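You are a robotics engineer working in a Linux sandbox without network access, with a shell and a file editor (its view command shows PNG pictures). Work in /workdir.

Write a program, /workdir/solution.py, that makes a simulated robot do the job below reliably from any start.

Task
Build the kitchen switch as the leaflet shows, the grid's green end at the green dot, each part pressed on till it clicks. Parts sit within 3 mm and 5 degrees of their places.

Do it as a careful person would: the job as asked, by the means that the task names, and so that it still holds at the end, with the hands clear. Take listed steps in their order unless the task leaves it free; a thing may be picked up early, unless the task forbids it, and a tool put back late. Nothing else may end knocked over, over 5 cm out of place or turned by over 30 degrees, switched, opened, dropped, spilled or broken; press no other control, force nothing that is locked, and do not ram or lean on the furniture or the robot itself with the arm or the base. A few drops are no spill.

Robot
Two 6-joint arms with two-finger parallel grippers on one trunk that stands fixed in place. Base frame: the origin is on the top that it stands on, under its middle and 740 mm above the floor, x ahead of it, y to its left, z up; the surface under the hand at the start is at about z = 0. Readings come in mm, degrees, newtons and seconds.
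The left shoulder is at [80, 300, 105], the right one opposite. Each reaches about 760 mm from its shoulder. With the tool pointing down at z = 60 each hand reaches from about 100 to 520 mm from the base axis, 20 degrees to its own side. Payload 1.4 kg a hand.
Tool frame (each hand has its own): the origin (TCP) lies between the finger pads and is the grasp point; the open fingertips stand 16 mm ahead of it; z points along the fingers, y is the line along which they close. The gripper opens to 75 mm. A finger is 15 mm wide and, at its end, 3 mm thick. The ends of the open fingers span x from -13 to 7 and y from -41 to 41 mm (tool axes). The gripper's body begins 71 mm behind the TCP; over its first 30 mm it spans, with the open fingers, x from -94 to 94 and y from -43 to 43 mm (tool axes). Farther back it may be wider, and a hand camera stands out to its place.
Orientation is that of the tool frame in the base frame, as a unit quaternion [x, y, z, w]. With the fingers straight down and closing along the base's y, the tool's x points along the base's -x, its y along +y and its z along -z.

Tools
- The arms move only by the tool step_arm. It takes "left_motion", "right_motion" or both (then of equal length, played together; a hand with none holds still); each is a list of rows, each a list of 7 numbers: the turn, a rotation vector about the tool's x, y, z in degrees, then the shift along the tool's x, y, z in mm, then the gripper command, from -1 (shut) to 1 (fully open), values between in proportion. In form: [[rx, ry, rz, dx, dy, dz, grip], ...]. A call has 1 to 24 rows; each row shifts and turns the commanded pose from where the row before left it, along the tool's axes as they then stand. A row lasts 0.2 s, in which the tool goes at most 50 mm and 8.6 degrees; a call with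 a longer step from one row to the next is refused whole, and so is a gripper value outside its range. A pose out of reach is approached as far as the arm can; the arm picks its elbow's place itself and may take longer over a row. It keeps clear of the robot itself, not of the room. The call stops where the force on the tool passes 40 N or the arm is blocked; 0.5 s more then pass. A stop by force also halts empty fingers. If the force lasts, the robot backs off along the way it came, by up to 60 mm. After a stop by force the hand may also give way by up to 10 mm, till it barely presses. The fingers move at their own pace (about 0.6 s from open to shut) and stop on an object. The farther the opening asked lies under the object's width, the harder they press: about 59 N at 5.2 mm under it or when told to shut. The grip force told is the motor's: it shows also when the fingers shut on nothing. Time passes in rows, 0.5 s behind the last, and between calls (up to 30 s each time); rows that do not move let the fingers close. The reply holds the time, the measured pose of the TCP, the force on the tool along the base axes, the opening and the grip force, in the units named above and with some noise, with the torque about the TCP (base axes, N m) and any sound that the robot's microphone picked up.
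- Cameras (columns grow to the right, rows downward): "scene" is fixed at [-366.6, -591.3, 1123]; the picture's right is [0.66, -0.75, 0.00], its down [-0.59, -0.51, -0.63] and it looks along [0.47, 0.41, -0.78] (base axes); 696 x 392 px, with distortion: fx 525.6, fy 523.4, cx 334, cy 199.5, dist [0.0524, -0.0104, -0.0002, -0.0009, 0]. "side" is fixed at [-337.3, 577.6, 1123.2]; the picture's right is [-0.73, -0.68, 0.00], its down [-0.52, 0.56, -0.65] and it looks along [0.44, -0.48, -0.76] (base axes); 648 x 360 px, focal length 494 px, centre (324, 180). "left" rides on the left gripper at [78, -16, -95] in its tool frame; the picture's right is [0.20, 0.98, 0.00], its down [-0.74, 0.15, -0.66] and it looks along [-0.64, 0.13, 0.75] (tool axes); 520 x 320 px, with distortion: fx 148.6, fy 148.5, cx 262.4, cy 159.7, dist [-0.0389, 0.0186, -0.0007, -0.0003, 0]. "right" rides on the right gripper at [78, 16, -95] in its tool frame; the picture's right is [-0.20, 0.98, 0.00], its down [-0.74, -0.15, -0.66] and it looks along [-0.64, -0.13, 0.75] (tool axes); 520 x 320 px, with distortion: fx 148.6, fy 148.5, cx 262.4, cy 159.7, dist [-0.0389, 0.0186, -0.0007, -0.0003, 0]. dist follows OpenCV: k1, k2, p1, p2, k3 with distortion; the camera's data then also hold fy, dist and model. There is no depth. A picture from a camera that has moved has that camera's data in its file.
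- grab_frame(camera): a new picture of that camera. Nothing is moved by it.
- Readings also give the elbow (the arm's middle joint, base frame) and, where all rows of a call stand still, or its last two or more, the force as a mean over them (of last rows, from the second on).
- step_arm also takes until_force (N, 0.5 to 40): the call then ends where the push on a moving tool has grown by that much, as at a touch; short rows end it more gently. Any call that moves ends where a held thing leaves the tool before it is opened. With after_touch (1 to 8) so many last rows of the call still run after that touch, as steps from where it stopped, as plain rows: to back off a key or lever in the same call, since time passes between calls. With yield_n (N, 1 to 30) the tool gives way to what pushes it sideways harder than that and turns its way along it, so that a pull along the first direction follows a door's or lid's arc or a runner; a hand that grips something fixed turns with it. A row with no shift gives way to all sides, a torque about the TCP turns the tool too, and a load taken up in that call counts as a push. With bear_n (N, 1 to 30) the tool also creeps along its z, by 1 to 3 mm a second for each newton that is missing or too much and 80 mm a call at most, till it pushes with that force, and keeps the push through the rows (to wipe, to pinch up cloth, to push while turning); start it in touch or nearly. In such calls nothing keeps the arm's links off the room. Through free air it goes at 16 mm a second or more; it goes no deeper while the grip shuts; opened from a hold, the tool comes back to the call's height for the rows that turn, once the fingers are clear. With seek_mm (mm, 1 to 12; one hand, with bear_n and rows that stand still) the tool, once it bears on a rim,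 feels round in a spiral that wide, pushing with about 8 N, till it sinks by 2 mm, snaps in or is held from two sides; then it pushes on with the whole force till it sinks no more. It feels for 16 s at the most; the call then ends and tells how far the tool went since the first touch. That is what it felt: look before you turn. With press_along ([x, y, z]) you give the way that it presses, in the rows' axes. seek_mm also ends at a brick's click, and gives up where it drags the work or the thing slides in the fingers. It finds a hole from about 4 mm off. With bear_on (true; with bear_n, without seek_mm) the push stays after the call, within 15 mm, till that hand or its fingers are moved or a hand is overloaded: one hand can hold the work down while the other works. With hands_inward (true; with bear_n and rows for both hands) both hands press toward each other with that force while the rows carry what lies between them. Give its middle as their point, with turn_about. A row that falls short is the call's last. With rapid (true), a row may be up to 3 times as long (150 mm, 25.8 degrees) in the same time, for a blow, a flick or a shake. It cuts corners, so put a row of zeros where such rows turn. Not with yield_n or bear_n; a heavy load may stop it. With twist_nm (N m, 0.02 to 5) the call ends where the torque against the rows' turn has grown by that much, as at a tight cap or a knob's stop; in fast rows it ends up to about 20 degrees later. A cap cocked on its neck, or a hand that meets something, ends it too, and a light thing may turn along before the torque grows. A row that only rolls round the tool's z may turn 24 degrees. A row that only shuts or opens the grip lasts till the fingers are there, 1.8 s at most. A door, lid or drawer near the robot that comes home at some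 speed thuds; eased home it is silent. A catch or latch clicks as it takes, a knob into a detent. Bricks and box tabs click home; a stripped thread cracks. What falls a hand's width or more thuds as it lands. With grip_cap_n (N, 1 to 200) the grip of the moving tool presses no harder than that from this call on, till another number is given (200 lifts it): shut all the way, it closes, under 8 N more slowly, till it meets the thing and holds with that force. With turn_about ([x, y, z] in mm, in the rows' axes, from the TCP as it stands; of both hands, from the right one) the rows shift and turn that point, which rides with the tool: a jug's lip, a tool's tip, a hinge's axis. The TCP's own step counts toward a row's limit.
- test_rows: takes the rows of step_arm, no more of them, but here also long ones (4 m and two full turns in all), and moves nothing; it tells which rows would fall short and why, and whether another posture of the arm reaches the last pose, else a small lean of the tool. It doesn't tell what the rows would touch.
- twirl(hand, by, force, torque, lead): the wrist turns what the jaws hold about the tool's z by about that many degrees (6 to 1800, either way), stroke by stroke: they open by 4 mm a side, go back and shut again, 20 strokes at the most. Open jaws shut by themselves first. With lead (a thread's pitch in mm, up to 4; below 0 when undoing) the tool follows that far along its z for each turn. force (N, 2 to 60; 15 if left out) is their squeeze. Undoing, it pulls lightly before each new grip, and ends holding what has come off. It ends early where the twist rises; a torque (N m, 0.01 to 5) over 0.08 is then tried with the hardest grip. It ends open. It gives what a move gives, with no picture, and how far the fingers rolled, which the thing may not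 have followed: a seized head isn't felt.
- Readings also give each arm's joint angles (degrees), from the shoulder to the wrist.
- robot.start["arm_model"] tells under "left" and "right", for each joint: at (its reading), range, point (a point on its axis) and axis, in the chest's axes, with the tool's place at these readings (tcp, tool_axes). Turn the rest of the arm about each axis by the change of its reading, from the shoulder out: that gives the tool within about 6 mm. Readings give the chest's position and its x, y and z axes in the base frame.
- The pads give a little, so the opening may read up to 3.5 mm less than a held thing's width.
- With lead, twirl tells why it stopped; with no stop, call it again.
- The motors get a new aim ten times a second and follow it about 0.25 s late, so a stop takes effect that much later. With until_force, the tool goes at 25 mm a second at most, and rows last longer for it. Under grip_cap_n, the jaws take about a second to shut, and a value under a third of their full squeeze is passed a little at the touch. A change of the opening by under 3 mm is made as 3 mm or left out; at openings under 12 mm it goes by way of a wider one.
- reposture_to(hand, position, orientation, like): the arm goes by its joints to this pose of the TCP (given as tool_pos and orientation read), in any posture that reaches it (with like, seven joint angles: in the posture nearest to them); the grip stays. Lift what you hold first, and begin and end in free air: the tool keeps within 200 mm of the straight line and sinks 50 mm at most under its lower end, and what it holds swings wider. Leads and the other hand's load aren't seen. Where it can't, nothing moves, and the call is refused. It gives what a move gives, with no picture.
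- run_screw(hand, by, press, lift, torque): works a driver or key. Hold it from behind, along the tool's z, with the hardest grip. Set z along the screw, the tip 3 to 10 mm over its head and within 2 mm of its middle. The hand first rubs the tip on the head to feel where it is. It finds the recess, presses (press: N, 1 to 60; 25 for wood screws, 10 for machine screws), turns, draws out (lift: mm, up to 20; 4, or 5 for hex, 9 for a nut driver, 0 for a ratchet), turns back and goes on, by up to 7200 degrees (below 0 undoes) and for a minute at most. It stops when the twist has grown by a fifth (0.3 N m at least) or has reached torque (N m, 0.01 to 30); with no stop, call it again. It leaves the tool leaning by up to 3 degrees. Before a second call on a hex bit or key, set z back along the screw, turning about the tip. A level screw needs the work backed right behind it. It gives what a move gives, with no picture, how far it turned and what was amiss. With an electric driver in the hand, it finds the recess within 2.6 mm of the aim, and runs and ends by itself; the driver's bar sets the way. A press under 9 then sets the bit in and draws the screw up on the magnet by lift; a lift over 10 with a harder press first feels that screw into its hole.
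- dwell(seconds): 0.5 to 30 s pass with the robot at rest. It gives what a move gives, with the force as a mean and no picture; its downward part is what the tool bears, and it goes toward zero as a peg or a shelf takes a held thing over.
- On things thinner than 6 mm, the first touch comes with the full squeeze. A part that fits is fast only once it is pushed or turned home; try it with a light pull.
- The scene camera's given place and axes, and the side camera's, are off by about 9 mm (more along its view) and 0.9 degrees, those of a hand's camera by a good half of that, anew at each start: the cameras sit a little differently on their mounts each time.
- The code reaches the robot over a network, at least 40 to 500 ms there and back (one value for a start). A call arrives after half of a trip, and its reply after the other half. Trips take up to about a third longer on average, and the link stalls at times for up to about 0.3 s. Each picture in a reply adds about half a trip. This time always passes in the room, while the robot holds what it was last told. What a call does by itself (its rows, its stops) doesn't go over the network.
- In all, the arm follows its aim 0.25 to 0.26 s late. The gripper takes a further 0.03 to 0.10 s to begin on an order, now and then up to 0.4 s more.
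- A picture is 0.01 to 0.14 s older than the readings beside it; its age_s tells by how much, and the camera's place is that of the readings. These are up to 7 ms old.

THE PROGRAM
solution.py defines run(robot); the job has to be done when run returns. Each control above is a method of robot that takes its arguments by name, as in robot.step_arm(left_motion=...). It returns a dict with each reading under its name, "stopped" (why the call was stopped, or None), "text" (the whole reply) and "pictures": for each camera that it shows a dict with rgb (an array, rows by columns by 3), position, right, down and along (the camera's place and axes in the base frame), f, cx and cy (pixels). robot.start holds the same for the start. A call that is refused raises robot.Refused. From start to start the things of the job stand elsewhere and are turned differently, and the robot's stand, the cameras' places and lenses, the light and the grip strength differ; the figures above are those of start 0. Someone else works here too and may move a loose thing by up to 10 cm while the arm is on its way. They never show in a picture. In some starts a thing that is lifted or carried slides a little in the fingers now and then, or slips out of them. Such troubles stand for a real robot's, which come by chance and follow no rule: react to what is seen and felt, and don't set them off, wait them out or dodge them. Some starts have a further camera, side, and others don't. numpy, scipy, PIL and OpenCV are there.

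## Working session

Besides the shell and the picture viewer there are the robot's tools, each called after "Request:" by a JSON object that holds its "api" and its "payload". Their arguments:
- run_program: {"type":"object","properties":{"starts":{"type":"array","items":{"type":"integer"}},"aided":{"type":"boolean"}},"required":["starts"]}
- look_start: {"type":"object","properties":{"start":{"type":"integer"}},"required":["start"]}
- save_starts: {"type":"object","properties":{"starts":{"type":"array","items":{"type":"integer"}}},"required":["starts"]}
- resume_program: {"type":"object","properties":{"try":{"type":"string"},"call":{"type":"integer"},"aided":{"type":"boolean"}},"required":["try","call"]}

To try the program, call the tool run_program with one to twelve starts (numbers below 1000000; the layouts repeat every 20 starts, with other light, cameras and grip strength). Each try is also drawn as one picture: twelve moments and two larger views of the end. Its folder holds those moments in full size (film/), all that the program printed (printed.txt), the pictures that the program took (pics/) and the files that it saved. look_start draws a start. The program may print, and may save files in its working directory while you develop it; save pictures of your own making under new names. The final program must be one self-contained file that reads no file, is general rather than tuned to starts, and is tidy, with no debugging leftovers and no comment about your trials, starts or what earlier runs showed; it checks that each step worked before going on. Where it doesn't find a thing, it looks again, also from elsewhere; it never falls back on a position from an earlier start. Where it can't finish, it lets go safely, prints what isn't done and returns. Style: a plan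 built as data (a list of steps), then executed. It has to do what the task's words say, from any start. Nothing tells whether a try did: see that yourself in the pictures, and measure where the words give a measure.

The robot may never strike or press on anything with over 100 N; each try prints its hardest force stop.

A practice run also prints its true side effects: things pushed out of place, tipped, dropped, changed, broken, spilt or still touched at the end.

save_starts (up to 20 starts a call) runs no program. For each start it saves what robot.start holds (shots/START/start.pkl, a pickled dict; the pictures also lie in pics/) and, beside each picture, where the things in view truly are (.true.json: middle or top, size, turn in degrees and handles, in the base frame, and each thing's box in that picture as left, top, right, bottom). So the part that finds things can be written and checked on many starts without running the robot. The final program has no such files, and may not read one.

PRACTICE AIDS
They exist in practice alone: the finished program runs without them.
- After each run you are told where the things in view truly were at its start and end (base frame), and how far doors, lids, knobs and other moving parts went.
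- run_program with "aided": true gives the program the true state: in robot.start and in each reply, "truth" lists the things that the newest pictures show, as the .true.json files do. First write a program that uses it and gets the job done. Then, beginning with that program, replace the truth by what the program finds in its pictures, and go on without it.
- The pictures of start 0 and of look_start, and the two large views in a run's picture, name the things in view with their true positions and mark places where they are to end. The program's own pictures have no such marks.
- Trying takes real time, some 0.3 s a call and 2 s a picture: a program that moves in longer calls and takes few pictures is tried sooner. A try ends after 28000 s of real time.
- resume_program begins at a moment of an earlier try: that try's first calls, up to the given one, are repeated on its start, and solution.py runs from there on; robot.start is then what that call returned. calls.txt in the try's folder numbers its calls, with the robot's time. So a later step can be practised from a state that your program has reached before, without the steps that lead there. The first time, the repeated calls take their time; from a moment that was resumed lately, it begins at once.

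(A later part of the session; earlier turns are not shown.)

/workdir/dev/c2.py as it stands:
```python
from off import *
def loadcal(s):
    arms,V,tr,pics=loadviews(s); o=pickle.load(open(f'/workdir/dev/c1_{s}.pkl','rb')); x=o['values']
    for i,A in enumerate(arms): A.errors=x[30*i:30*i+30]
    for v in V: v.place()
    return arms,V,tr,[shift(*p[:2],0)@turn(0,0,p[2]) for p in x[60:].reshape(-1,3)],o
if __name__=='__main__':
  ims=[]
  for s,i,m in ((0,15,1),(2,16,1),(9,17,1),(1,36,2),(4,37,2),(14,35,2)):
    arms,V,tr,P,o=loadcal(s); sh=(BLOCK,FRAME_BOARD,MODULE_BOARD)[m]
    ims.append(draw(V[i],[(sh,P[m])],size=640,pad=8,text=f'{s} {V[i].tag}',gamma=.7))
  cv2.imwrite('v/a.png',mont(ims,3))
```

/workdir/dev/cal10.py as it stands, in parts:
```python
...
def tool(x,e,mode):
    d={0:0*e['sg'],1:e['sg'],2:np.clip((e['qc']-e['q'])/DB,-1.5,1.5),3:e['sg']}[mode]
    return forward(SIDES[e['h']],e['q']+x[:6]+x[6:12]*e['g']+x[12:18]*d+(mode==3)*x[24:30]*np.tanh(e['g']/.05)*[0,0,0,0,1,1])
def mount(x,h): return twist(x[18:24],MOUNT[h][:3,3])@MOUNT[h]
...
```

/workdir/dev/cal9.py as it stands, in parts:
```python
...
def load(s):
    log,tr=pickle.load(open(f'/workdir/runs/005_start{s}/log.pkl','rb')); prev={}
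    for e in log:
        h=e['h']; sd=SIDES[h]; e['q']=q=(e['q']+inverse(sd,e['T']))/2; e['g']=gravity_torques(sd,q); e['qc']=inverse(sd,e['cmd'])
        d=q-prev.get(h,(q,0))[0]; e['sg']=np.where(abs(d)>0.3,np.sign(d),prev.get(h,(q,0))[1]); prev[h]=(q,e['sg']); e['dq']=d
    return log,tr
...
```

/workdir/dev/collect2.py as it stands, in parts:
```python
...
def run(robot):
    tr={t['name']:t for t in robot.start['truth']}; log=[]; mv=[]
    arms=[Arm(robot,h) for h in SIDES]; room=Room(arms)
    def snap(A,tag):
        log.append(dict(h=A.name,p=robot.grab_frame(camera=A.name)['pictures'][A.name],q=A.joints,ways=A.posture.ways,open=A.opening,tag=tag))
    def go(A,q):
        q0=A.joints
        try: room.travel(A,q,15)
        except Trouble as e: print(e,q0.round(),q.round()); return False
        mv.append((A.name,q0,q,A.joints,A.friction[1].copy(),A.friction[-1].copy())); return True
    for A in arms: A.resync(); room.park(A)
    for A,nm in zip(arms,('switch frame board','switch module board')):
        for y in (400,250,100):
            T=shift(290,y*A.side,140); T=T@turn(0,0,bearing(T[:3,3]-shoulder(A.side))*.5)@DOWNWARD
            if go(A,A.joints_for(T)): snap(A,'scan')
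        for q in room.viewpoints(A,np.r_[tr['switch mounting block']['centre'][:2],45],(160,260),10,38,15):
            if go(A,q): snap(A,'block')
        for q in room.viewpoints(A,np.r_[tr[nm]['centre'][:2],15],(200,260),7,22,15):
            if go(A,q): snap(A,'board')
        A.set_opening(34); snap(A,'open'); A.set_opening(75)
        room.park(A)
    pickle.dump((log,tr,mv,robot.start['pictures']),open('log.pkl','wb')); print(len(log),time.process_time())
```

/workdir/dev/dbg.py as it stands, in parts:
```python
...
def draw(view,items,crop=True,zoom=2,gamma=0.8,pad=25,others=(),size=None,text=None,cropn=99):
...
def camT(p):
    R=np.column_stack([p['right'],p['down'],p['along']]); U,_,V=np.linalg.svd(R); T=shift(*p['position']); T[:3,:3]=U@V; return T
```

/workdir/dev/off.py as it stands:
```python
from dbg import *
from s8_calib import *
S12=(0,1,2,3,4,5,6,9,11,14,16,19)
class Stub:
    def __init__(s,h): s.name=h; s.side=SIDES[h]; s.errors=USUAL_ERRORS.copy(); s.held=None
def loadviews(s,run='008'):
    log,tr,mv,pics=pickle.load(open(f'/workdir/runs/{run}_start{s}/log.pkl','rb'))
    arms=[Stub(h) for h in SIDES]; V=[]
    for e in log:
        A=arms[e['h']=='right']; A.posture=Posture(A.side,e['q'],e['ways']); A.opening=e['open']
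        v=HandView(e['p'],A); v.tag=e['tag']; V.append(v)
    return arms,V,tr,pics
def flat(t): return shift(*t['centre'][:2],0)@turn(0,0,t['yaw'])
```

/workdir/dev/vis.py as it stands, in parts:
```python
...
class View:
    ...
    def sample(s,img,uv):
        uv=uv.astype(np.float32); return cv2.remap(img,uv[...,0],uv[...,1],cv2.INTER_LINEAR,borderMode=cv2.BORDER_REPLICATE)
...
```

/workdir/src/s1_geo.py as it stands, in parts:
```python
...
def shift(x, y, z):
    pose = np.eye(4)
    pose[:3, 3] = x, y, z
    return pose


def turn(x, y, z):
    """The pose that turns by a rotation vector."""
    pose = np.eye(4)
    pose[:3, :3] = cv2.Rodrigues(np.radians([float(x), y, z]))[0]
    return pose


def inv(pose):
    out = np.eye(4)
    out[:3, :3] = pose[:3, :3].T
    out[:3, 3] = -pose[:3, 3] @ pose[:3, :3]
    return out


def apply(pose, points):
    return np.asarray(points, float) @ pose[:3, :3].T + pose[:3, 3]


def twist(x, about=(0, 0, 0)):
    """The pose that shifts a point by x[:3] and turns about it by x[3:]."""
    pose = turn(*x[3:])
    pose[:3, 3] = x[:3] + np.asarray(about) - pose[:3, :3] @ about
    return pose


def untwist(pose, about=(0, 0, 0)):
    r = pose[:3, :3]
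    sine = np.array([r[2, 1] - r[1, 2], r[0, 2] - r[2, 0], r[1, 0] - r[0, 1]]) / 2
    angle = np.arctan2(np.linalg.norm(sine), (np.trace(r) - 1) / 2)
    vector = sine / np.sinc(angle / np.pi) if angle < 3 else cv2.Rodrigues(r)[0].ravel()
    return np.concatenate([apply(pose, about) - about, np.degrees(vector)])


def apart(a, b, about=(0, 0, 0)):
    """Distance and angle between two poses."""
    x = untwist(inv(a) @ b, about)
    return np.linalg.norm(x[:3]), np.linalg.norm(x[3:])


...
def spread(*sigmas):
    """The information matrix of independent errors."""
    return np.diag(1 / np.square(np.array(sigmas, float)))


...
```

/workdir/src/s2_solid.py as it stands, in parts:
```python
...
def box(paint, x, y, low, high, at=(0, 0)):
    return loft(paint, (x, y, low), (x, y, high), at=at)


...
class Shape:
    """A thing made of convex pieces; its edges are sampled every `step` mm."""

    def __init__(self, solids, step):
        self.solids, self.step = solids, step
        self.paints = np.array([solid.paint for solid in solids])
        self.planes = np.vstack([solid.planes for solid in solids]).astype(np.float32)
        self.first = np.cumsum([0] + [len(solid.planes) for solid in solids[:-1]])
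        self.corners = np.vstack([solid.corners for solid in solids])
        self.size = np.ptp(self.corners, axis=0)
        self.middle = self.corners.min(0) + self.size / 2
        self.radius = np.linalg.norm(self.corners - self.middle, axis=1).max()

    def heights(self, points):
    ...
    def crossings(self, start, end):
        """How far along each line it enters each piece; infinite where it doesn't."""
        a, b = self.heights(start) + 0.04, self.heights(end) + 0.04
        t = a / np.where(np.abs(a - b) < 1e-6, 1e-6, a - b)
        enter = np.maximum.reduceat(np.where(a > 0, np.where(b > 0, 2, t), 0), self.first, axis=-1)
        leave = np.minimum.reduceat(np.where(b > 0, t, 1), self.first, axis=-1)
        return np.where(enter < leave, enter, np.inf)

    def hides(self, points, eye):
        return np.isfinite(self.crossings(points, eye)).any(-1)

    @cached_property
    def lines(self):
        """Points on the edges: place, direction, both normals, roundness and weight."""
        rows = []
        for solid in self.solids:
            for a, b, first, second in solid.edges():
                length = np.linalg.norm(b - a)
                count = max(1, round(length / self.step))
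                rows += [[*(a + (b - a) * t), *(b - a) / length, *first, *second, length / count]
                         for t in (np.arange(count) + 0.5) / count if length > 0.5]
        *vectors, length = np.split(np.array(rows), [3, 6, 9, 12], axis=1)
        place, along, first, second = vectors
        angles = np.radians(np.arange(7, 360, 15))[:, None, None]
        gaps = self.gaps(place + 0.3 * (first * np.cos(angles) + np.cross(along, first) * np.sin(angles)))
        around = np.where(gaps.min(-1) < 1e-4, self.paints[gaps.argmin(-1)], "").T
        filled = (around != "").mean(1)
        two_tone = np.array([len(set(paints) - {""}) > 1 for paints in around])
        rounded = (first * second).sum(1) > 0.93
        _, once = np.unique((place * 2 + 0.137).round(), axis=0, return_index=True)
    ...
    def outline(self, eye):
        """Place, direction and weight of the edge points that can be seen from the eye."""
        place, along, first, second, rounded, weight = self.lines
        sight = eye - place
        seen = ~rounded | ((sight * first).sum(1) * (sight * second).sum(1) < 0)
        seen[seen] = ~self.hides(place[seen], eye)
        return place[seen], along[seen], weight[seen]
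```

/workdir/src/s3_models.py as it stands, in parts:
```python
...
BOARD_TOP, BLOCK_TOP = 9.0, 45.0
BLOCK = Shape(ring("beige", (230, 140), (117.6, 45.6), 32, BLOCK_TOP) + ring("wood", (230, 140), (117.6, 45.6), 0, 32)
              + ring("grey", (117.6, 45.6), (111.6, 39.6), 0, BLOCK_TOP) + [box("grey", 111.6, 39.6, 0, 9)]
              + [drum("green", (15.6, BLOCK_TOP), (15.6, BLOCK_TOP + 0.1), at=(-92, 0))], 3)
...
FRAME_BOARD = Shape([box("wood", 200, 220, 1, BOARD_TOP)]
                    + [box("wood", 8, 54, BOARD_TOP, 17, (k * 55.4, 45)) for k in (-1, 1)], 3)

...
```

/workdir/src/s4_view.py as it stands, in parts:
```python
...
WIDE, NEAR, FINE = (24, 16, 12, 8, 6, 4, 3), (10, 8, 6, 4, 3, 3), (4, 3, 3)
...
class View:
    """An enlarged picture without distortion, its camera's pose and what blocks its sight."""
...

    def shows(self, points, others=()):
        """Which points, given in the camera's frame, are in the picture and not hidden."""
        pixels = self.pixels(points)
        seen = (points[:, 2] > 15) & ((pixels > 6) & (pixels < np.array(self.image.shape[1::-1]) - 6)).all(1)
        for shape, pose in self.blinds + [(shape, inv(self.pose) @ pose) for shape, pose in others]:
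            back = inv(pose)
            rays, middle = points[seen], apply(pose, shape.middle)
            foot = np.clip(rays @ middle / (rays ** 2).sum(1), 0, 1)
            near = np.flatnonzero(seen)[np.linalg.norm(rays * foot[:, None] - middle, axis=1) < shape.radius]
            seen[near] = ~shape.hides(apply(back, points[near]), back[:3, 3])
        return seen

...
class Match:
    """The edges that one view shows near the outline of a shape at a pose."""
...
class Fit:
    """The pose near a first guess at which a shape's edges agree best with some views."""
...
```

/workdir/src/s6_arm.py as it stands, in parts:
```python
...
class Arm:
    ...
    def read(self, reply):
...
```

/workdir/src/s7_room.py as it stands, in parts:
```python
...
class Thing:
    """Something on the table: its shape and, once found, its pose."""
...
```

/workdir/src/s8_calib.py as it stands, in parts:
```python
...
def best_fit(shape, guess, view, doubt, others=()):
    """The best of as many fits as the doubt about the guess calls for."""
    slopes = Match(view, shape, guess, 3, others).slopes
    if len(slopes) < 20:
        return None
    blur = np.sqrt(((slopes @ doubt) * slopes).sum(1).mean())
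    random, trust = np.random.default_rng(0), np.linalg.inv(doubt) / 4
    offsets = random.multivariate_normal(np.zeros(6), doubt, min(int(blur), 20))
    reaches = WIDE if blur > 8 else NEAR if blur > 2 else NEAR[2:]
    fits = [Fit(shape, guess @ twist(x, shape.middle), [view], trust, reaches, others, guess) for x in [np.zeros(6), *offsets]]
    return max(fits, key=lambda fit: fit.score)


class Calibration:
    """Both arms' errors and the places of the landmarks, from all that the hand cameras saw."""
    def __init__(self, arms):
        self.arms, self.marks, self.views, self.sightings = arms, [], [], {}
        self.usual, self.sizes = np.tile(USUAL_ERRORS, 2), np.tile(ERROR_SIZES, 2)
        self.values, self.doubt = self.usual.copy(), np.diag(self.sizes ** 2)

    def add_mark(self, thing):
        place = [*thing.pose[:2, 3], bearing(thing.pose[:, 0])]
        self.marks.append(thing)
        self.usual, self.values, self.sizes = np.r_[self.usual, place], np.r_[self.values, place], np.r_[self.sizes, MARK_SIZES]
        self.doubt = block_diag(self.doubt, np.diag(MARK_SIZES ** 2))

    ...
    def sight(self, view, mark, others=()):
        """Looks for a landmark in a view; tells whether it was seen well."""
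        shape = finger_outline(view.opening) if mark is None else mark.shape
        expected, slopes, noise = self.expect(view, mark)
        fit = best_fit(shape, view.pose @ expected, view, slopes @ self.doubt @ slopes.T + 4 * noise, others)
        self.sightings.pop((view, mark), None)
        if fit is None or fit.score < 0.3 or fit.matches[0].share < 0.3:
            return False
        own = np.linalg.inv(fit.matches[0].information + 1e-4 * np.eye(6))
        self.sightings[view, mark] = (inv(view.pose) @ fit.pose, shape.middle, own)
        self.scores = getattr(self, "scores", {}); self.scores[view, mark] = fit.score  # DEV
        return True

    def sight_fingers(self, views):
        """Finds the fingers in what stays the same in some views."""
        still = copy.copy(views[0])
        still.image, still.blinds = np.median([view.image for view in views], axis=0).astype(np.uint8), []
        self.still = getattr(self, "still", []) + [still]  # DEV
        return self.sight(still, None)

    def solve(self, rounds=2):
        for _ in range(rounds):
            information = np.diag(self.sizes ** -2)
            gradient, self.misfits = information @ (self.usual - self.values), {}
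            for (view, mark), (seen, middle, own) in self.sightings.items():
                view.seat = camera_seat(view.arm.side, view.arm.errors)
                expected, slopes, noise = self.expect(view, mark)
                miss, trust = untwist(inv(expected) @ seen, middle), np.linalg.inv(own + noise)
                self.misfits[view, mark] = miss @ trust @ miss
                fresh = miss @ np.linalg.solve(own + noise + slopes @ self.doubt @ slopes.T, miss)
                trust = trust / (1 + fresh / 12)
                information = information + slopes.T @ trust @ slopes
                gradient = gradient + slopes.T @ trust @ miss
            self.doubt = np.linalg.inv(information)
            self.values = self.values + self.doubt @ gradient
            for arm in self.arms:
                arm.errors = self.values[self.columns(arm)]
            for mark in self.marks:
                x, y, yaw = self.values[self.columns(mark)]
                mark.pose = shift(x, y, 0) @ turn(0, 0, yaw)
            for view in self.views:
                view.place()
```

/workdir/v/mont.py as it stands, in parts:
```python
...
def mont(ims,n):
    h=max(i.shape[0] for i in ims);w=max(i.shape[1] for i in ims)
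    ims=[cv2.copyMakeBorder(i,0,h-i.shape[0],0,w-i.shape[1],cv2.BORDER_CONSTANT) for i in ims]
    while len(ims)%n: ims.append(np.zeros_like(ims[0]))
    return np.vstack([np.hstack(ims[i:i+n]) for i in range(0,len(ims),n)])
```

View /workdir/v/a.png

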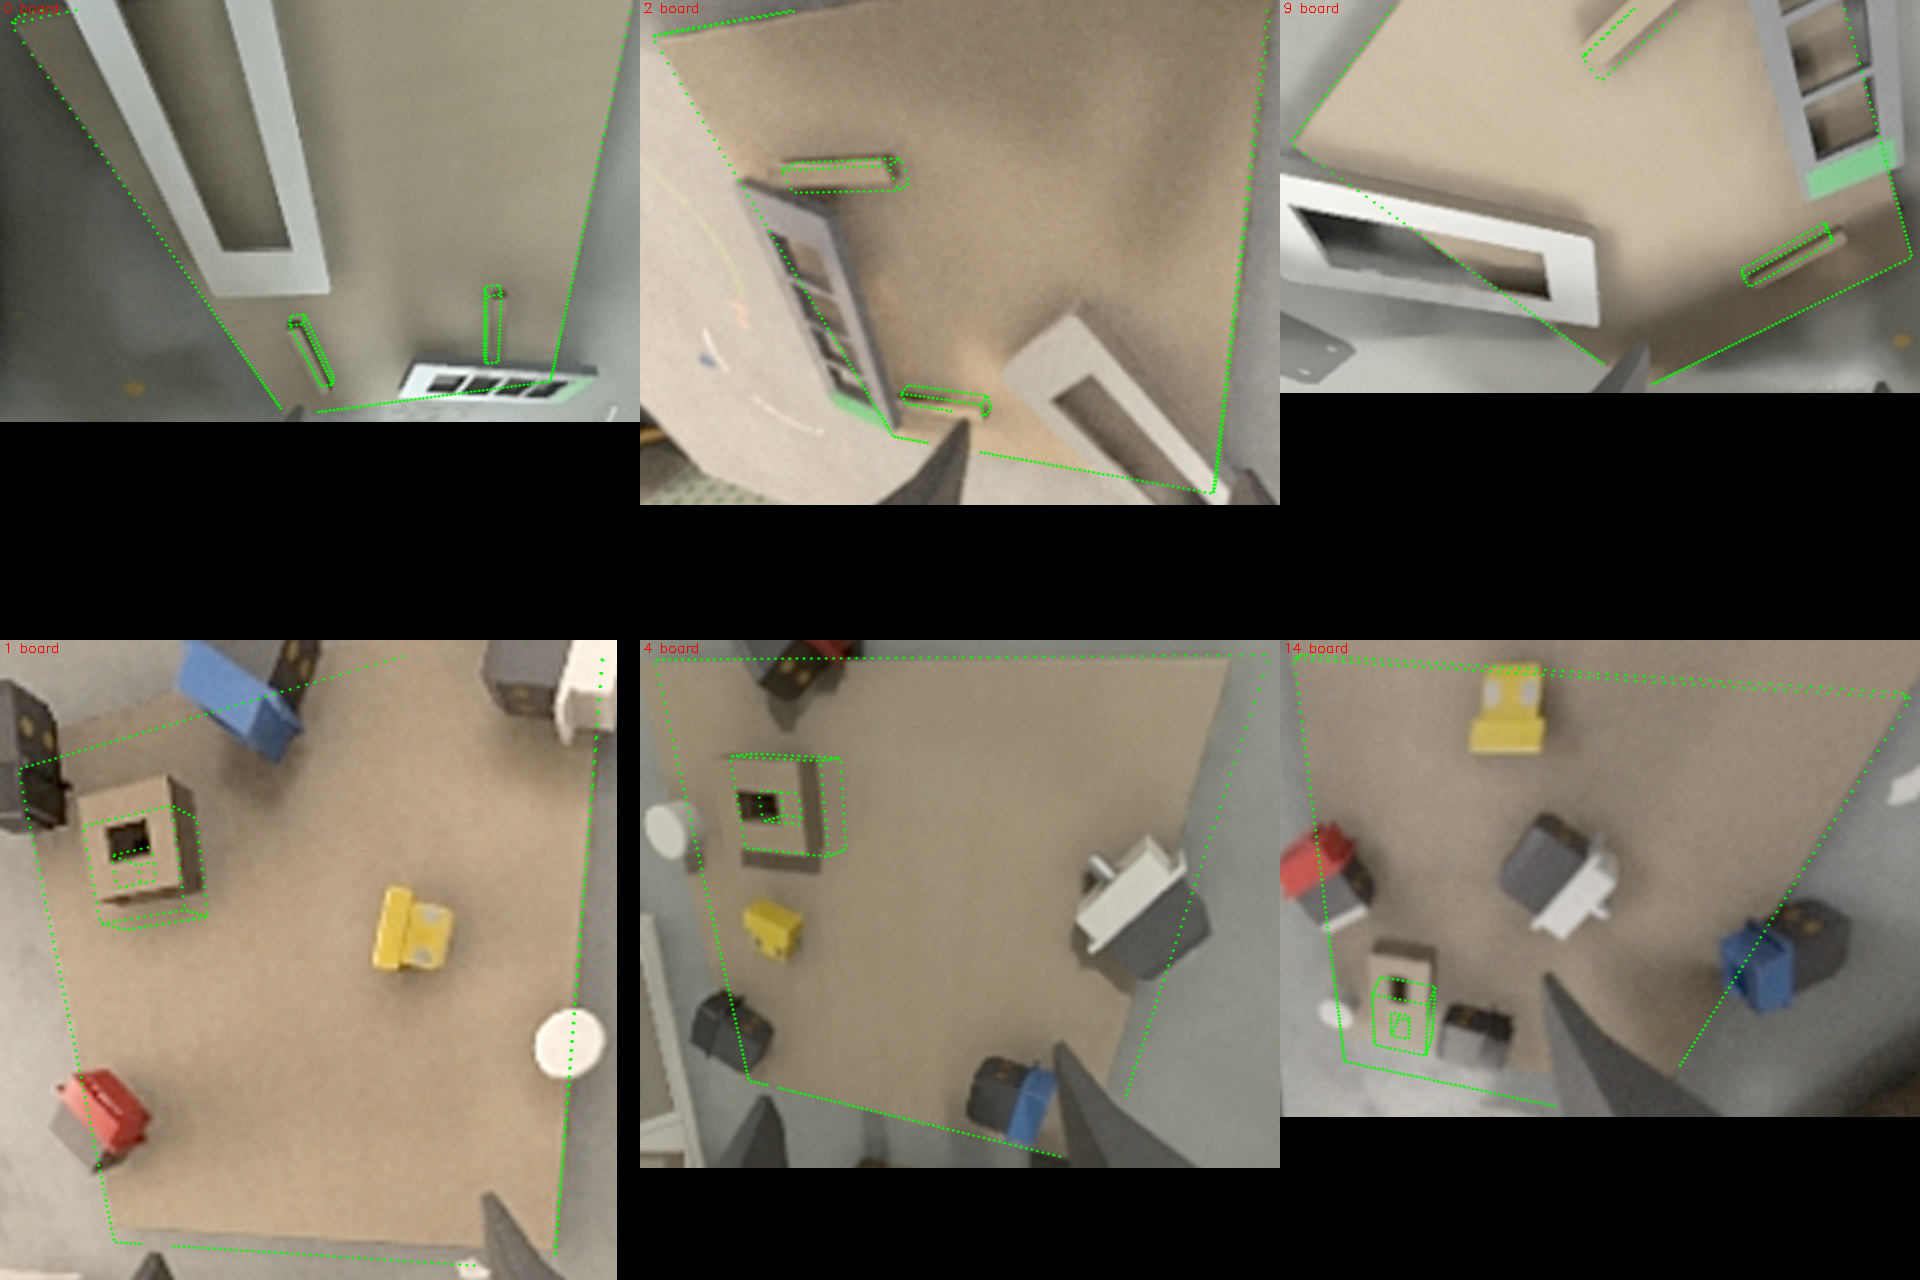

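```bash
cd /workdir; cat > src/s5_search.py <<'E'
from s4_view import *  # DEV


# --------------------------------------------------------------------------------- search

DIRECTIONS = 12
LAYER = 4.0


class Evidence:
    """What some views agree on over a patch of the table: edges and paints, layer by layer."""

    def __init__(self, views, low, high, step, others=()):
        self.views, self.low, self.step, self.others = views, np.array(low, float), step, others
        self.grid = np.stack(np.meshgrid(*(np.arange(a, b, step) for a, b in zip(low, high))), axis=-1)
        self.layers = {}

    def layer(self, level):
        if level not in self.layers:
            points = np.dstack([self.grid, np.full(self.grid.shape[:2], level * LAYER)])
            total, sums = 0.15, 0.0
            for view in self.views:
                local = apply(inv(view.pose), points).astype(np.float32)
                pixels = view.pixels(local)
                colours = view.colours(pixels, soft=True)
                distance = np.linalg.norm(local, axis=2)
                weight = view.clear(pixels) * (local[..., 2] > 15) * ((view.pose[2, 3] - level * LAYER) / distance) ** 2
                dx, dy = (cv2.Sobel(colours, -1, *order, scale=0.25) for order in ((1, 0), (0, 1)))
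                power = (dx * dx + dy * dy).sum(2) + colours.mean(2) + 15
                maps = [(dx * dx - dy * dy).sum(2) / power, 2 * (dx * dy).sum(2) / power, *paint_odds(colours, view.white)]
                total, sums = total + weight, sums + np.array(maps) * weight
            cosine, sine, *paints = (sums / total).astype(np.float32)
            angles = np.arange(DIRECTIONS) * 2 * np.pi / DIRECTIONS
            edges = [cv2.GaussianBlur(-cosine * np.cos(a) - sine * np.sin(a), None, 0.7).astype(np.float32) for a in angles]
            self.layers[level] = edges + paints
        return self.layers[level]

    def scores(self, shape, pose):
        """How well the shape at this pose, shifted to each point of the patch, explains the views."""
        eye = apply(inv(pose), apply(pose, shape.middle) + 1000 * UP)
        place, along, weight = shape.outline(eye)
        along = along @ pose[:3, :3].T
        weight = weight * np.hypot(*along.T[:2])
        maps = np.round(np.arctan2(along[:, 1], along[:, 0]) / np.pi * DIRECTIONS) % DIRECTIONS
        spots, paints, shares = shape.patches(eye)
        points = apply(pose, np.vstack([place, spots]))
        cells = np.column_stack([points / (self.step, self.step, LAYER), np.r_[maps, DIRECTIONS + paints]]).round().astype(int)
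        cells, which = np.unique(cells, axis=0, return_inverse=True)
        weights = np.bincount(which.ravel(), np.r_[weight / weight.sum(), 0.5 * shares])
        rim, (height, width) = np.abs(cells[:, :2]).max(), self.grid.shape[:2]
        total = np.zeros((height + 2 * rim, width + 2 * rim), np.float32)
        for (x, y, level, index), weight in zip(cells, weights.astype(np.float32)):
            total[rim - y:rim - y + height, rim - x:rim - x + width] += self.layer(level)[index] * weight
        return total[rim:-rim, rim:-rim]

    def search(self, shape, poses, count):
        """The likeliest places for a shape in any of some poses about the origin."""
        peaks = []
        for pose in poses:
            scores = self.scores(shape, pose)
            rows, columns = np.nonzero(scores >= cv2.dilate(scores, np.ones((9, 9))))
            for i in np.argsort(-scores[rows, columns])[:count]:
                peaks.append((scores[rows[i], columns[i]], shift(*self.grid[rows[i], columns[i]], 0) @ pose))
        found = []
        for score, pose in sorted(peaks, key=lambda peak: -peak[0]):
            if all(shape.mismatch(pose, other) > 3 * self.step + 0.15 * shape.radius for _, other in found):
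                found.append((score, pose))
            if len(found) == count:
                break
        return found
E
cat > dev/v1.py <<'E'
from cal10 import *
X=pickle.load(open('dev/cal10.pkl','rb')); ims=[]
for s in (8,):
  log,tr=load(s)
  for nm in ('dimmer module','red switch module','fuse module','fuse carrier','dimmer knob','switch grid','switch cover plate'):
    E=[e for e in log if e['tag']==nm]; print(nm,len(E),tr[nm]['tilt'],tr[nm]['yaw'])
    for e in E[:5]:
        h=e['h']; x=X[s,h,3]; v=View(e['p'],tool(x,e,3)@mount(x,h)); c=apply(inv(v.pose),tr[nm]['centre']); u=v.pixels(c); r=(max(tr[nm]['size'])*.62+8)*v.focal/c[2]
        im=cv2.getRectSubPix(v.image,(int(2*r),int(2*r)),tuple(map(float,u)))[...,::-1]
        ims.append(cv2.resize((255*(im/255)**.7).astype(np.uint8),(200,200),interpolation=cv2.INTER_CUBIC))
    while len(ims)%5: ims.append(ims[0]*0)
cv2.imwrite('v/a.png',mont(ims,5))
E
python3 dev/v1.py
```

```text
dimmer module 3 87 117.0
red switch module 3 87 -172.0
fuse module 1 87 98.0
fuse carrier 0 71 -109.0
dimmer knob 0 0 -112.0
switch grid 5 0 100.0
switch cover plate 5 0 -41.0
```

View /workdir/v/a.png

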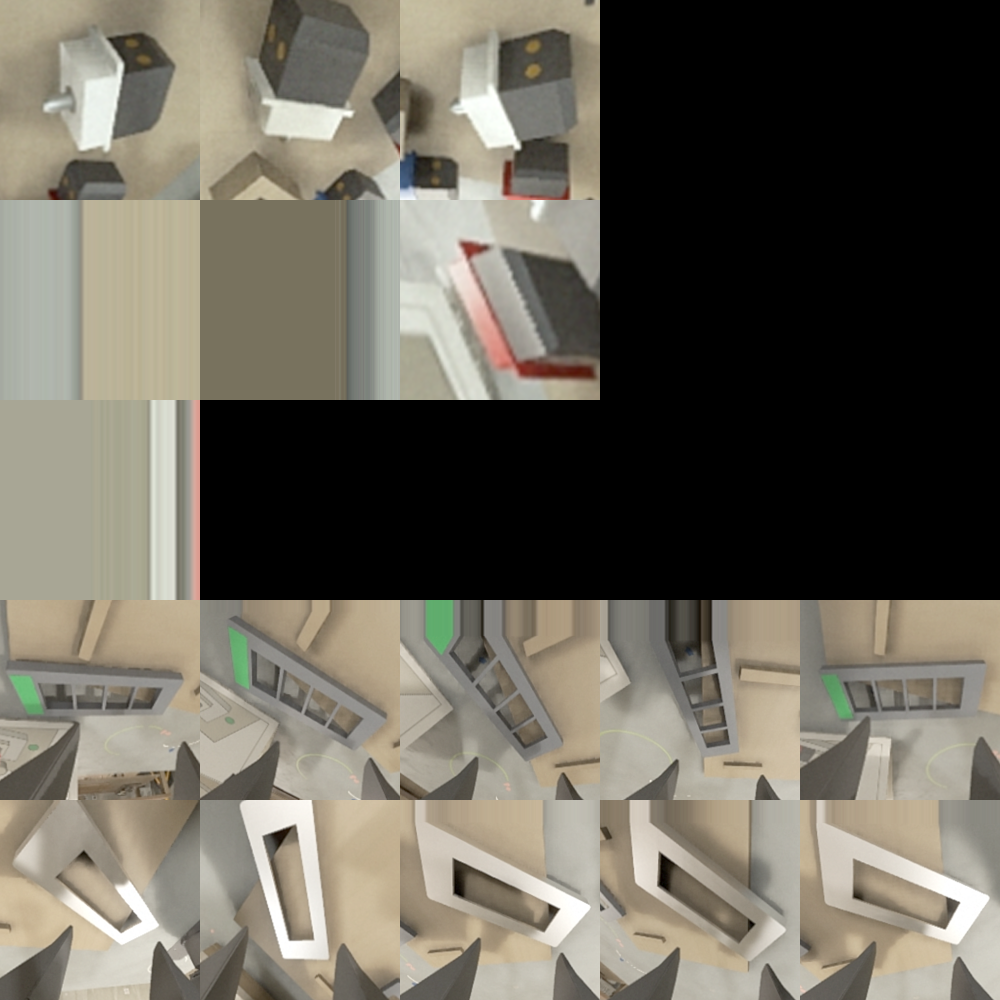

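```bash
cd /workdir; python3 - <<'E'
s=open('src/s2_solid.py').read()
s=s.replace('''    """A thing made of convex pieces; its edges are sampled every `step` mm."""

    def __init__(self, solids, step):
        self.solids, self.step = solids, step
''','''    """A thing made of convex pieces, alike in `folds` turns about z; its edges are sampled every `step` mm."""

    def __init__(self, solids, step, folds=1):
        self.solids, self.step = solids, step
        self.symmetries = [turn(0, 0, 360 * i / folds) for i in range(folds)]
''')
s+='''
    def patches(self, eye):
        """Spots of the surface that the eye sees, and their paints."""
        across = np.linalg.svd([eye - self.middle])[2][1:]
        steps = np.arange(-self.radius, self.radius, 1.5 * self.step)
        rays = 2 * (self.middle + np.stack(np.meshgrid(steps, steps), axis=-1).reshape(-1, 2) @ across - eye)
        reach = self.crossings(eye, eye + rays)
        hit = np.isfinite(reach.min(1))
        return eye + rays[hit] * reach.min(1)[hit, None], self.paints[reach[hit].argmin(1)]

    def mismatch(self, a, b):
        """How far the corners lie apart between two poses, symmetry aside."""
        corners = apply(inv(a) @ b, self.corners)
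        return min(np.linalg.norm(apply(pose, self.corners) - corners, axis=1).max() for pose in self.symmetries)
'''
open('src/s2_solid.py','w').write(s)
s=open('src/s4_view.py').read()
s=s.replace('''    def shows(self''','''    @cached_property
    def soft(self):
        """The picture at half its size; a fourth channel tells where the sight is clear."""
        small = cv2.pyrDown(self.image)
        height, width = small.shape[:2]
        pixels = np.stack(np.meshgrid(np.arange(6, 2 * width, 16), np.arange(6, 2 * height, 16)), axis=-1)
        rays = np.dstack([(pixels - self.centre) / self.focal, np.ones(pixels.shape[:2])]) * 400
        clear = self.shows(rays.reshape(-1, 3), rim=0).reshape(pixels.shape[:2])
        return np.dstack([small, cv2.resize(cv2.erode(np.uint8(clear) * 255, np.ones((2, 2))), (width, height))])

    def shows(self''')
s=s.replace("def shows(self, points, others=()):","def shows(self, points, others=(), rim=6):").replace("((pixels > 6) & (pixels < np.array(self.image.shape[1::-1]) - 6))","((pixels > rim) & (pixels < np.array(self.image.shape[1::-1]) - rim))")
open('src/s4_view.py','w').write(s)
s=open('src/s5_search.py').read()
s=s.replace('''                pixels = view.pixels(local)
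                colours = view.colours(pixels, soft=True)
                distance = np.linalg.norm(local, axis=2)
                weight = view.clear(pixels) * (local[..., 2] > 15) * ((view.pose[2, 3] - level * LAYER) / distance) ** 2
''','''                sample = cv2.remap(view.soft, np.float32(view.pixels(local) / 2), None, cv2.INTER_LINEAR).astype(np.float32)
                colours, clear = sample[..., :3], cv2.erode(sample[..., 3], None) > 250
                steepness = np.float32(view.pose[2, 3] - level * LAYER) / np.linalg.norm(local, axis=2)
                weight = clear * (local[..., 2] > 15) * steepness ** 2
''')
s=s.replace("paint_odds(colours, view.white)","paint_odds(colours)")
s=s.replace('''        spots, paints, shares = shape.patches(eye)
''','''        spots, paints = shape.patches(eye)
        spots, paints, shares = telling(spots, paints)
''')
s=s.replace('''class Evidence:''','''PAINTS = ["green"]


def paint_odds(colours):
    r, g, b = np.moveaxis(np.log(colours + 8), -1, 0)
    return [np.clip((g - r - 0.1) / 0.2, 0, 1) * np.clip((g - b) / 0.15, 0, 1)]


def telling(spots, paints):
    """The spots of those paints that can be told, with equal shares for each paint."""
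    keep = np.isin(paints, PAINTS)
    indices = np.array([PAINTS.index(paint) for paint in paints[keep]], int)
    return spots[keep], indices, 1 / np.bincount(indices)[indices] / max(len(set(indices)), 1)


class Evidence:''')
open('src/s5_search.py','w').write(s)
s=open('src/s6_arm.py').read().replace("from s4_view","from s5_search"); open('src/s6_arm.py','w').write(s)
s=open('src/s3_models.py').read().replace('box("wood", 8, 54, BOARD_TOP, 17, (k * 55.4, 45))','box("wood", 8, 60, BOARD_TOP, 17, (k * 55.4, 45))'); open('src/s3_models.py','w').write(s)
E
cat > dev/c3.py <<'E'
from off import *
YAWS=[turn(0,0,a) for a in range(0,360,6)]
for s in map(int,sys.argv[1:]):
    t0=time.process_time(); arms,V,tr,pics=loadviews(s); T=flat(tr['switch mounting block']); print(s,end=' ')
    for nm,v in [(k,View(pics[k],camT(pics[k]))) for k in pics if k in('scene','side')]+[(v.arm.name[0],v) for v in V if v.tag=='scan'][2::3]:
        c=Evidence([v],(80,-280),(500,280),3).search(BLOCK,YAWS,4)
        F=[Fit(BLOCK,p,[v],spread(15,15,15,4,4,4),NEAR if len(nm)>1 else WIDE) for _,p in c]; k=np.argmax([f.score for f in F]); f=F[k]
        print('| %s %.2f k%d %.2f sh%.2f'%(nm,c[0][0],k,f.score,f.matches[0].share),'%d/%d'%apart(c[0][1],T),'%d/%d'%apart(f.pose,T),end=' ')
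    print('t %.1f'%(time.process_time()-t0))
E
dev/par dev/c3.py
```

```text
0 | scene 0.89 k0 0.64 sh1.00 36/1 29/1 | side 0.87 k0 0.61 sh1.00 5/1 10/0 | l 0.74 k0 0.67 sh0.84 3/1 5/1 | r 0.70 k0 0.71 sh0.88 12/1 12/5 t 5.8
1 | scene 0.67 k0 0.40 sh1.00 13/1 13/0 | side 0.90 k0 0.67 sh1.00 11/1 10/0 | l 0.52 k0 0.22 sh0.81 23/7 20/11 | r 0.75 k0 0.82 sh0.85 8/4 13/4 t 5.2
2 | scene 0.85 k0 0.56 sh1.00 15/3 18/2 | side 0.66 k0 0.72 sh1.00 21/3 13/1 | l 0.80 k0 0.60 sh0.94 2/3 7/5 | r 0.51 k0 0.57 sh0.75 23/3 21/3 t 5.9
3 | scene 0.23 k3 0.31 sh1.00 81/0 96/179 | side 0.68 k0 0.69 sh1.00 24/0 18/0 | l 0.38 k0 0.62 sh0.71 12/6 17/4 | r 0.30 k0 0.40 sh0.79 15/0 14/2 t 5.9
4 | scene 0.91 k0 0.57 sh1.00 31/1 30/2 | side 0.86 k0 0.58 sh1.00 15/1 24/2 | l 0.35 k1 0.64 sh0.69 10/179 11/3 | r 0.33 k3 0.61 sh0.74 203/107 8/1 t 5.9
5 | scene 0.46 k0 0.43 sh1.00 17/1 24/0 | side 0.93 k0 0.63 sh1.00 4/1 4/2 | l 0.82 k0 0.73 sh0.85 12/3 14/3 | r 0.52 k0 0.59 sh0.78 9/1 7/2 t 5.8
6 | scene 0.63 k0 0.41 sh1.00 25/0 33/2 | side 0.11 k0 0.53 sh1.00 20/0 24/0 | l 0.64 k0 0.55 sh0.83 17/0 18/4 | r 0.44 k0 0.61 sh0.77 3/6 10/5 t 5.8
9 | scene 0.65 k0 0.46 sh1.00 18/1 17/1 | side 0.82 k0 0.55 sh1.00 6/1 9/1 | l 0.41 k1 0.53 sh0.73 8/178 10/1 | r 0.49 k0 0.74 sh0.83 15/3 17/3 t 5.2
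11 | scene 0.66 k0 0.35 sh1.00 8/0 8/1 | side 0.75 k0 0.45 sh1.00 7/0 13/1 | l 0.53 k1 0.26 sh0.82 186/157 146/176 | r 0.34 k0 0.60 sh0.75 4/0 9/4 t 5.7
14 | scene 0.86 k0 0.62 sh1.00 12/0 9/1 | side 0.75 k0 0.56 sh1.00 12/0 20/1 | l 0.44 k3 0.15 sh0.69 285/156 328/171 | r 0.40 k1 0.57 sh0.76 12/180 16/4 t 5.9
16 | scene 0.80 k0 0.70 sh1.00 17/1 15/1 | side 0.87 k0 0.61 sh1.00 5/1 12/1 | l 0.48 k0 0.11 sh0.94 134/7 135/9 | r 0.51 k0 0.65 sh0.85 13/1 9/3 t 5.8
19 | scene 0.27 k2 0.32 sh1.00 53/0 11/1 | side 0.77 k0 0.62 sh1.00 10/0 18/0 | l 0.77 k0 0.55 sh0.93 13/0 16/3 | r 0.67 k0 0.64 sh0.96 18/0 11/1 t 5.7
```

```bash
cd /workdir; python3 - <<'E'
s=open('src/s8_calib.py').read()
s=s.replace('''    """The best of as many fits as the doubt about the guess calls for."""''','''    """The best of as many fits as the doubt about the guess calls for, if it is good enough for that doubt."""''')
s=s.replace('''    slopes = Match(view, shape, guess, 3, others).slopes
    if len(slopes) < 20:
        return None
    blur = np.sqrt(((slopes @ doubt) * slopes).sum(1).mean())
''','''    match = Match(view, shape, guess, 3, others)
    if match.share < 0.35:
        return None
    blur = np.sqrt(((match.slopes @ doubt) * match.slopes).sum(1).mean())
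''')
s=s.replace('''    return max(fits, key=lambda fit: fit.score)
''','''    best = max(fits, key=lambda fit: fit.score)
    return best if best.score > (0.48 if blur > 8 else 0.28) and best.matches[0].share > 0.35 else None
''')
s=s.replace("if fit is None or fit.score < 0.3 or fit.matches[0].share < 0.3:","if fit is None:")
s=s.replace('''    def solve(self, rounds=2):''','''    def learn(self, views, mark, others=()):
        """Takes in what some views show of a landmark; returns the share of them that agree well."""
        self.views += [view for view in views if view not in self.views]
        for view in views:
            view.place()
            if self.sight(view, mark, others):
                self.solve(1)
        for view in views:
            if self.misfits.get((view, mark), np.inf) > 10:
                self.sight(view, mark, others)
        self.solve(3)
        return np.mean([self.misfits.get((view, mark), np.inf) < 25 for view in views])

    def solve(self, rounds=2):''')
s=s.replace("self.arms, self.marks, self.views, self.sightings = arms, [], [], {}","self.arms, self.marks, self.views, self.sightings, self.misfits = arms, [], [], {}, {}")
open('src/s8_calib.py','w').write(s)
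E
cat > dev/c1.py <<'E'
from off import *
FLAT=spread(6,6,1,.4,.4,3)
for s in map(int,sys.argv[1:]):
    t0=time.process_time(); arms,V,tr,pics=loadviews(s); C=Calibration(arms); rng=np.random.default_rng(s)
    nm=['switch mounting block','switch frame board','switch module board']
    M=[Thing(n,sh,flat(tr[n])@twist(rng.normal(size=6)*[10,10,0,0,0,1.5])) for n,sh in zip(nm,(BLOCK,FRAME_BOARD,MODULE_BOARD))]
    C.add_mark(M[0]); C.still=[]; ok=[]
    for A in arms:
        W=[v for v in V if v.arm is A]
        ok.append(C.learn([v for v in W if v.tag=='scan'][::-1][:1]+[v for v in W if v.tag=='block'],M[0]))
        C.sight_fingers([v for v in W if v.tag=='block']); C.solve()
        C.sight_fingers([v for v in W if v.tag=='open']); C.solve()
    t1=time.process_time()
    for A,B in zip(arms,M[1:]):
        W=[v for v in V if v.arm is A and v.tag!='open']
        for v in W: v.place()
        c=Evidence([v for v in W if v.tag!='block'],(120,300*A.side-260),(560,300*A.side+260),3).search(B.shape,[turn(0,0,a) for a in range(-135,-44,3)],3)
        f=max((Fit(B.shape,p,[v for v in W if v.tag!='block'],FLAT,NEAR,[(BLOCK,M[0].pose)],slack=VIEW_SLACK/25) for _,p in c),key=lambda f:f.score)
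        B.pose=f.pose; C.add_mark(B); C.doubt[-3:,-3:]=np.diag([9,9,1])
        ok.append(C.learn(W[::-1],B,[(BLOCK,M[0].pose)])); C.learn([v for v in W if v.tag!='block'],M[0])
    t2=time.process_time()
    print(s,'t %.1f %.1f'%(t1-t0,t2-t1),np.array(ok),'mark err',*[untwist(inv(inv(flat(tr[nm[0]]))@flat(tr[m.name]))@inv(M[0].pose)@m.pose)[[0,1,5]] for m in M[1:]])
    for m in M+[None]:
        k=[k for k in C.sightings if k[1] is m]; mf=np.array([C.misfits[x] for x in k]); sc=np.array([C.scores[x] for x in k])
        print('   ',len(k),'mf',np.percentile(mf,[50,80,100]).round(0),'sc',np.percentile(sc,[0,50]),end='')
    print()
    out=dict(values=C.values,sight=[(V.index(v) if m else (v.arm.name,v.opening),M.index(m) if m else None,*x,C.scores[v,m]) for (v,m),x in C.sightings.items()])
    pickle.dump(out,open(f'/workdir/dev/c1_{s}.pkl','wb'))
E
dev/par dev/c1.py
```

```text
0 t 7.2 5.8 [1.   1.   0.45 0.65] mark err [-0.51  2.07  0.25] [ 0.41 -0.8  -0.25]
    30 mf [ 3. 11. 89.] sc [0.53 0.66]    12 mf [  8.  46. 103.] sc [0.41 0.49]    13 mf [ 6. 11. 13.] sc [0.41 0.54]    4 mf [113. 310. 443.] sc [0.29 0.56]
1 t 16.0 6.0 [0.45 1.   0.2  0.65] mark err [-0.04  1.5  -0.42] [1.24 0.36 0.09]
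    25 mf [ 4.  8. 59.] sc [0.33 0.63]    8 mf [ 34.  86. 113.] sc [0.3  0.35]    13 mf [ 6.  9. 15.] sc [0.42 0.57]    3 mf [ 7. 15. 20.] sc [0.41 0.53]
2 t 6.5 5.4 [1.   0.91 0.55 0.7 ] mark err [-0.68  0.64  0.65] [0.55 2.35 0.69]
    31 mf [ 5.  8. 28.] sc [0.48 0.63]    14 mf [ 8. 24. 94.] sc [0.34 0.43]    14 mf [3. 4. 5.] sc [0.39 0.54]    4 mf [149. 376. 496.] sc [0.37 0.58]
3 t 14.7 6.0 [0.45 1.   0.25 0.63] mark err [-1.11 45.22  0.1 ] [-0.19  1.32  0.64]
    23 mf [  9.  35. 214.] sc [0.33 0.46]    14 mf [ 39.  75. 125.] sc [0.31 0.41]    12 mf [ 6. 11. 23.] sc [0.32 0.35]    4 mf [119. 276. 415.] sc [0.28 0.45]
4 t 5.9 5.2 [1.   1.   0.6  0.65] mark err [-0.63  1.32  0.26] [ 0.72 -1.14 -0.56]
    29 mf [ 5.  8. 13.] sc [0.5  0.62]    14 mf [ 5. 14. 75.] sc [0.29 0.4 ]    13 mf [ 3.  5. 11.] sc [0.42 0.54]    4 mf [4. 6. 8.] sc [0.62 0.66]
5 t 6.2 5.7 [1.   1.   0.5  0.65] mark err [-1.2  -0.58  0.42] [-0.39  2.05  0.37]
    30 mf [ 3.  8. 27.] sc [0.51 0.61]    14 mf [  4.  71. 107.] sc [0.3  0.41]    13 mf [3. 4. 7.] sc [0.46 0.52]    4 mf [ 2.  6. 13.] sc [0.5  0.61]
6 t 12.2 5.7 [1.   1.   0.55 0.7 ] mark err [-0.73 -0.9   0.83] [-0.13  3.06  0.41]
    27 mf [ 4.  7. 19.] sc [0.34 0.56]    15 mf [ 12.  46. 138.] sc [0.35 0.42]    14 mf [ 5.  9. 18.] sc [0.33 0.39]    4 mf [6. 8. 9.] sc [0.55 0.59]
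9 t 6.1 5.3 [1.   1.   0.4  0.65] mark err [ 0.91  3.04 -0.59] [ 1.57 -1.84 -0.43]
    30 mf [  4.   9. 276.] sc [0.46 0.61]    15 mf [  7.  93. 184.] sc [0.37 0.42]    13 mf [ 5.  9. 13.] sc [0.35 0.47]    4 mf [  8. 170. 406.] sc [0.36 0.68]
11 t 6.4 5.9 [1.   0.91 0.6  0.7 ] mark err [-0.38  1.94  0.21] [ 0.36 -0.25  0.04]
    30 mf [ 3. 12. 51.] sc [0.51 0.62]    15 mf [  9.  27. 350.] sc [0.35 0.43]    14 mf [ 7.  9. 18.] sc [0.44 0.53]    4 mf [  8.  47. 101.] sc [0.39 0.64]
14 t 6.4 5.7 [1.   1.   0.6  0.75] mark err [-0.08  1.43 -0.63] [ 0.8  -0.84 -0.21]
    29 mf [ 5. 11. 33.] sc [0.41 0.54]    15 mf [ 13.  21. 166.] sc [0.4  0.49]    15 mf [ 8. 13. 22.] sc [0.3  0.46]    4 mf [  8. 112. 260.] sc [0.42 0.55]
16 t 8.8 5.6 [0.91 1.   0.45 0.65] mark err [-0.78  0.64  0.29] [0.93 0.29 0.3 ]
    32 mf [ 4. 11. 49.] sc [0.36 0.56]    10 mf [ 5. 17. 42.] sc [0.28 0.34]    13 mf [5. 7. 8.] sc [0.48 0.56]    4 mf [ 14. 132. 292.] sc [0.28 0.53]
19 t 6.9 5.4 [1.   0.91 0.5  0.65] mark err [0.09 1.38 0.34] [0.24 0.38 0.01]
    30 mf [ 4.  9. 33.] sc [0.51 0.63]    12 mf [ 6. 13. 83.] sc [0.33 0.38]    13 mf [ 3.  6. 10.] sc [0.39 0.47]    3 mf [5. 6. 6.] sc [0.64 0.69]
```

```bash
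cd /workdir; sed -i 's/        still = copy.copy(views\[0\])/        still = copy.copy(views[0])\n        still.place()/' src/s8_calib.py; cat > dev/c4.py <<'E'
from c2 import *
ims=[]
for s in (1,3):
    arms,V,tr,P,o=loadcal(s); print(arms[0].errors.reshape(5,6)); sg={a[0]:a for a in o['sight'] if a[1]==0}
    for i in (2,3,4,6,8,10):
        it=[(BLOCK,P[0])]+([(BLOCK,V[i].pose@sg[i][2])] if i in sg else [])
        ims.append(draw(V[i],it,size=400,pad=25,text=f'{s} {i} {sg[i][-1] if i in sg else 0:.2f}',gamma=.7))
cv2.imwrite('v/a.png',mont(ims,4))
E
python3 dev/c4.py
```

```text
[[ 0.08  0.26 -0.65 -0.16  3.34 -3.29]
 [ 0.    0.07  0.1   0.4   0.88 -0.02]
 [-0.15 -0.06 -0.04  0.   -0.06 -0.04]
 [-1.12 -1.8   6.98  0.57  0.07  0.18]
 [ 0.18 -3.31  0.82  0.16 -1.03 -0.  ]]
[[-2.17  0.51 -0.07 -2.56  2.38 -1.49]
 [ 0.    0.07 -0.1   0.31  0.62  0.07]
 [-0.05 -0.05 -0.04 -0.1  -0.02 -0.  ]
 [-3.79  3.67 -0.58  0.04 -0.51  0.25]
 [ 0.89 -0.04  0.44 -0.12 -0.37  0.  ]]
```

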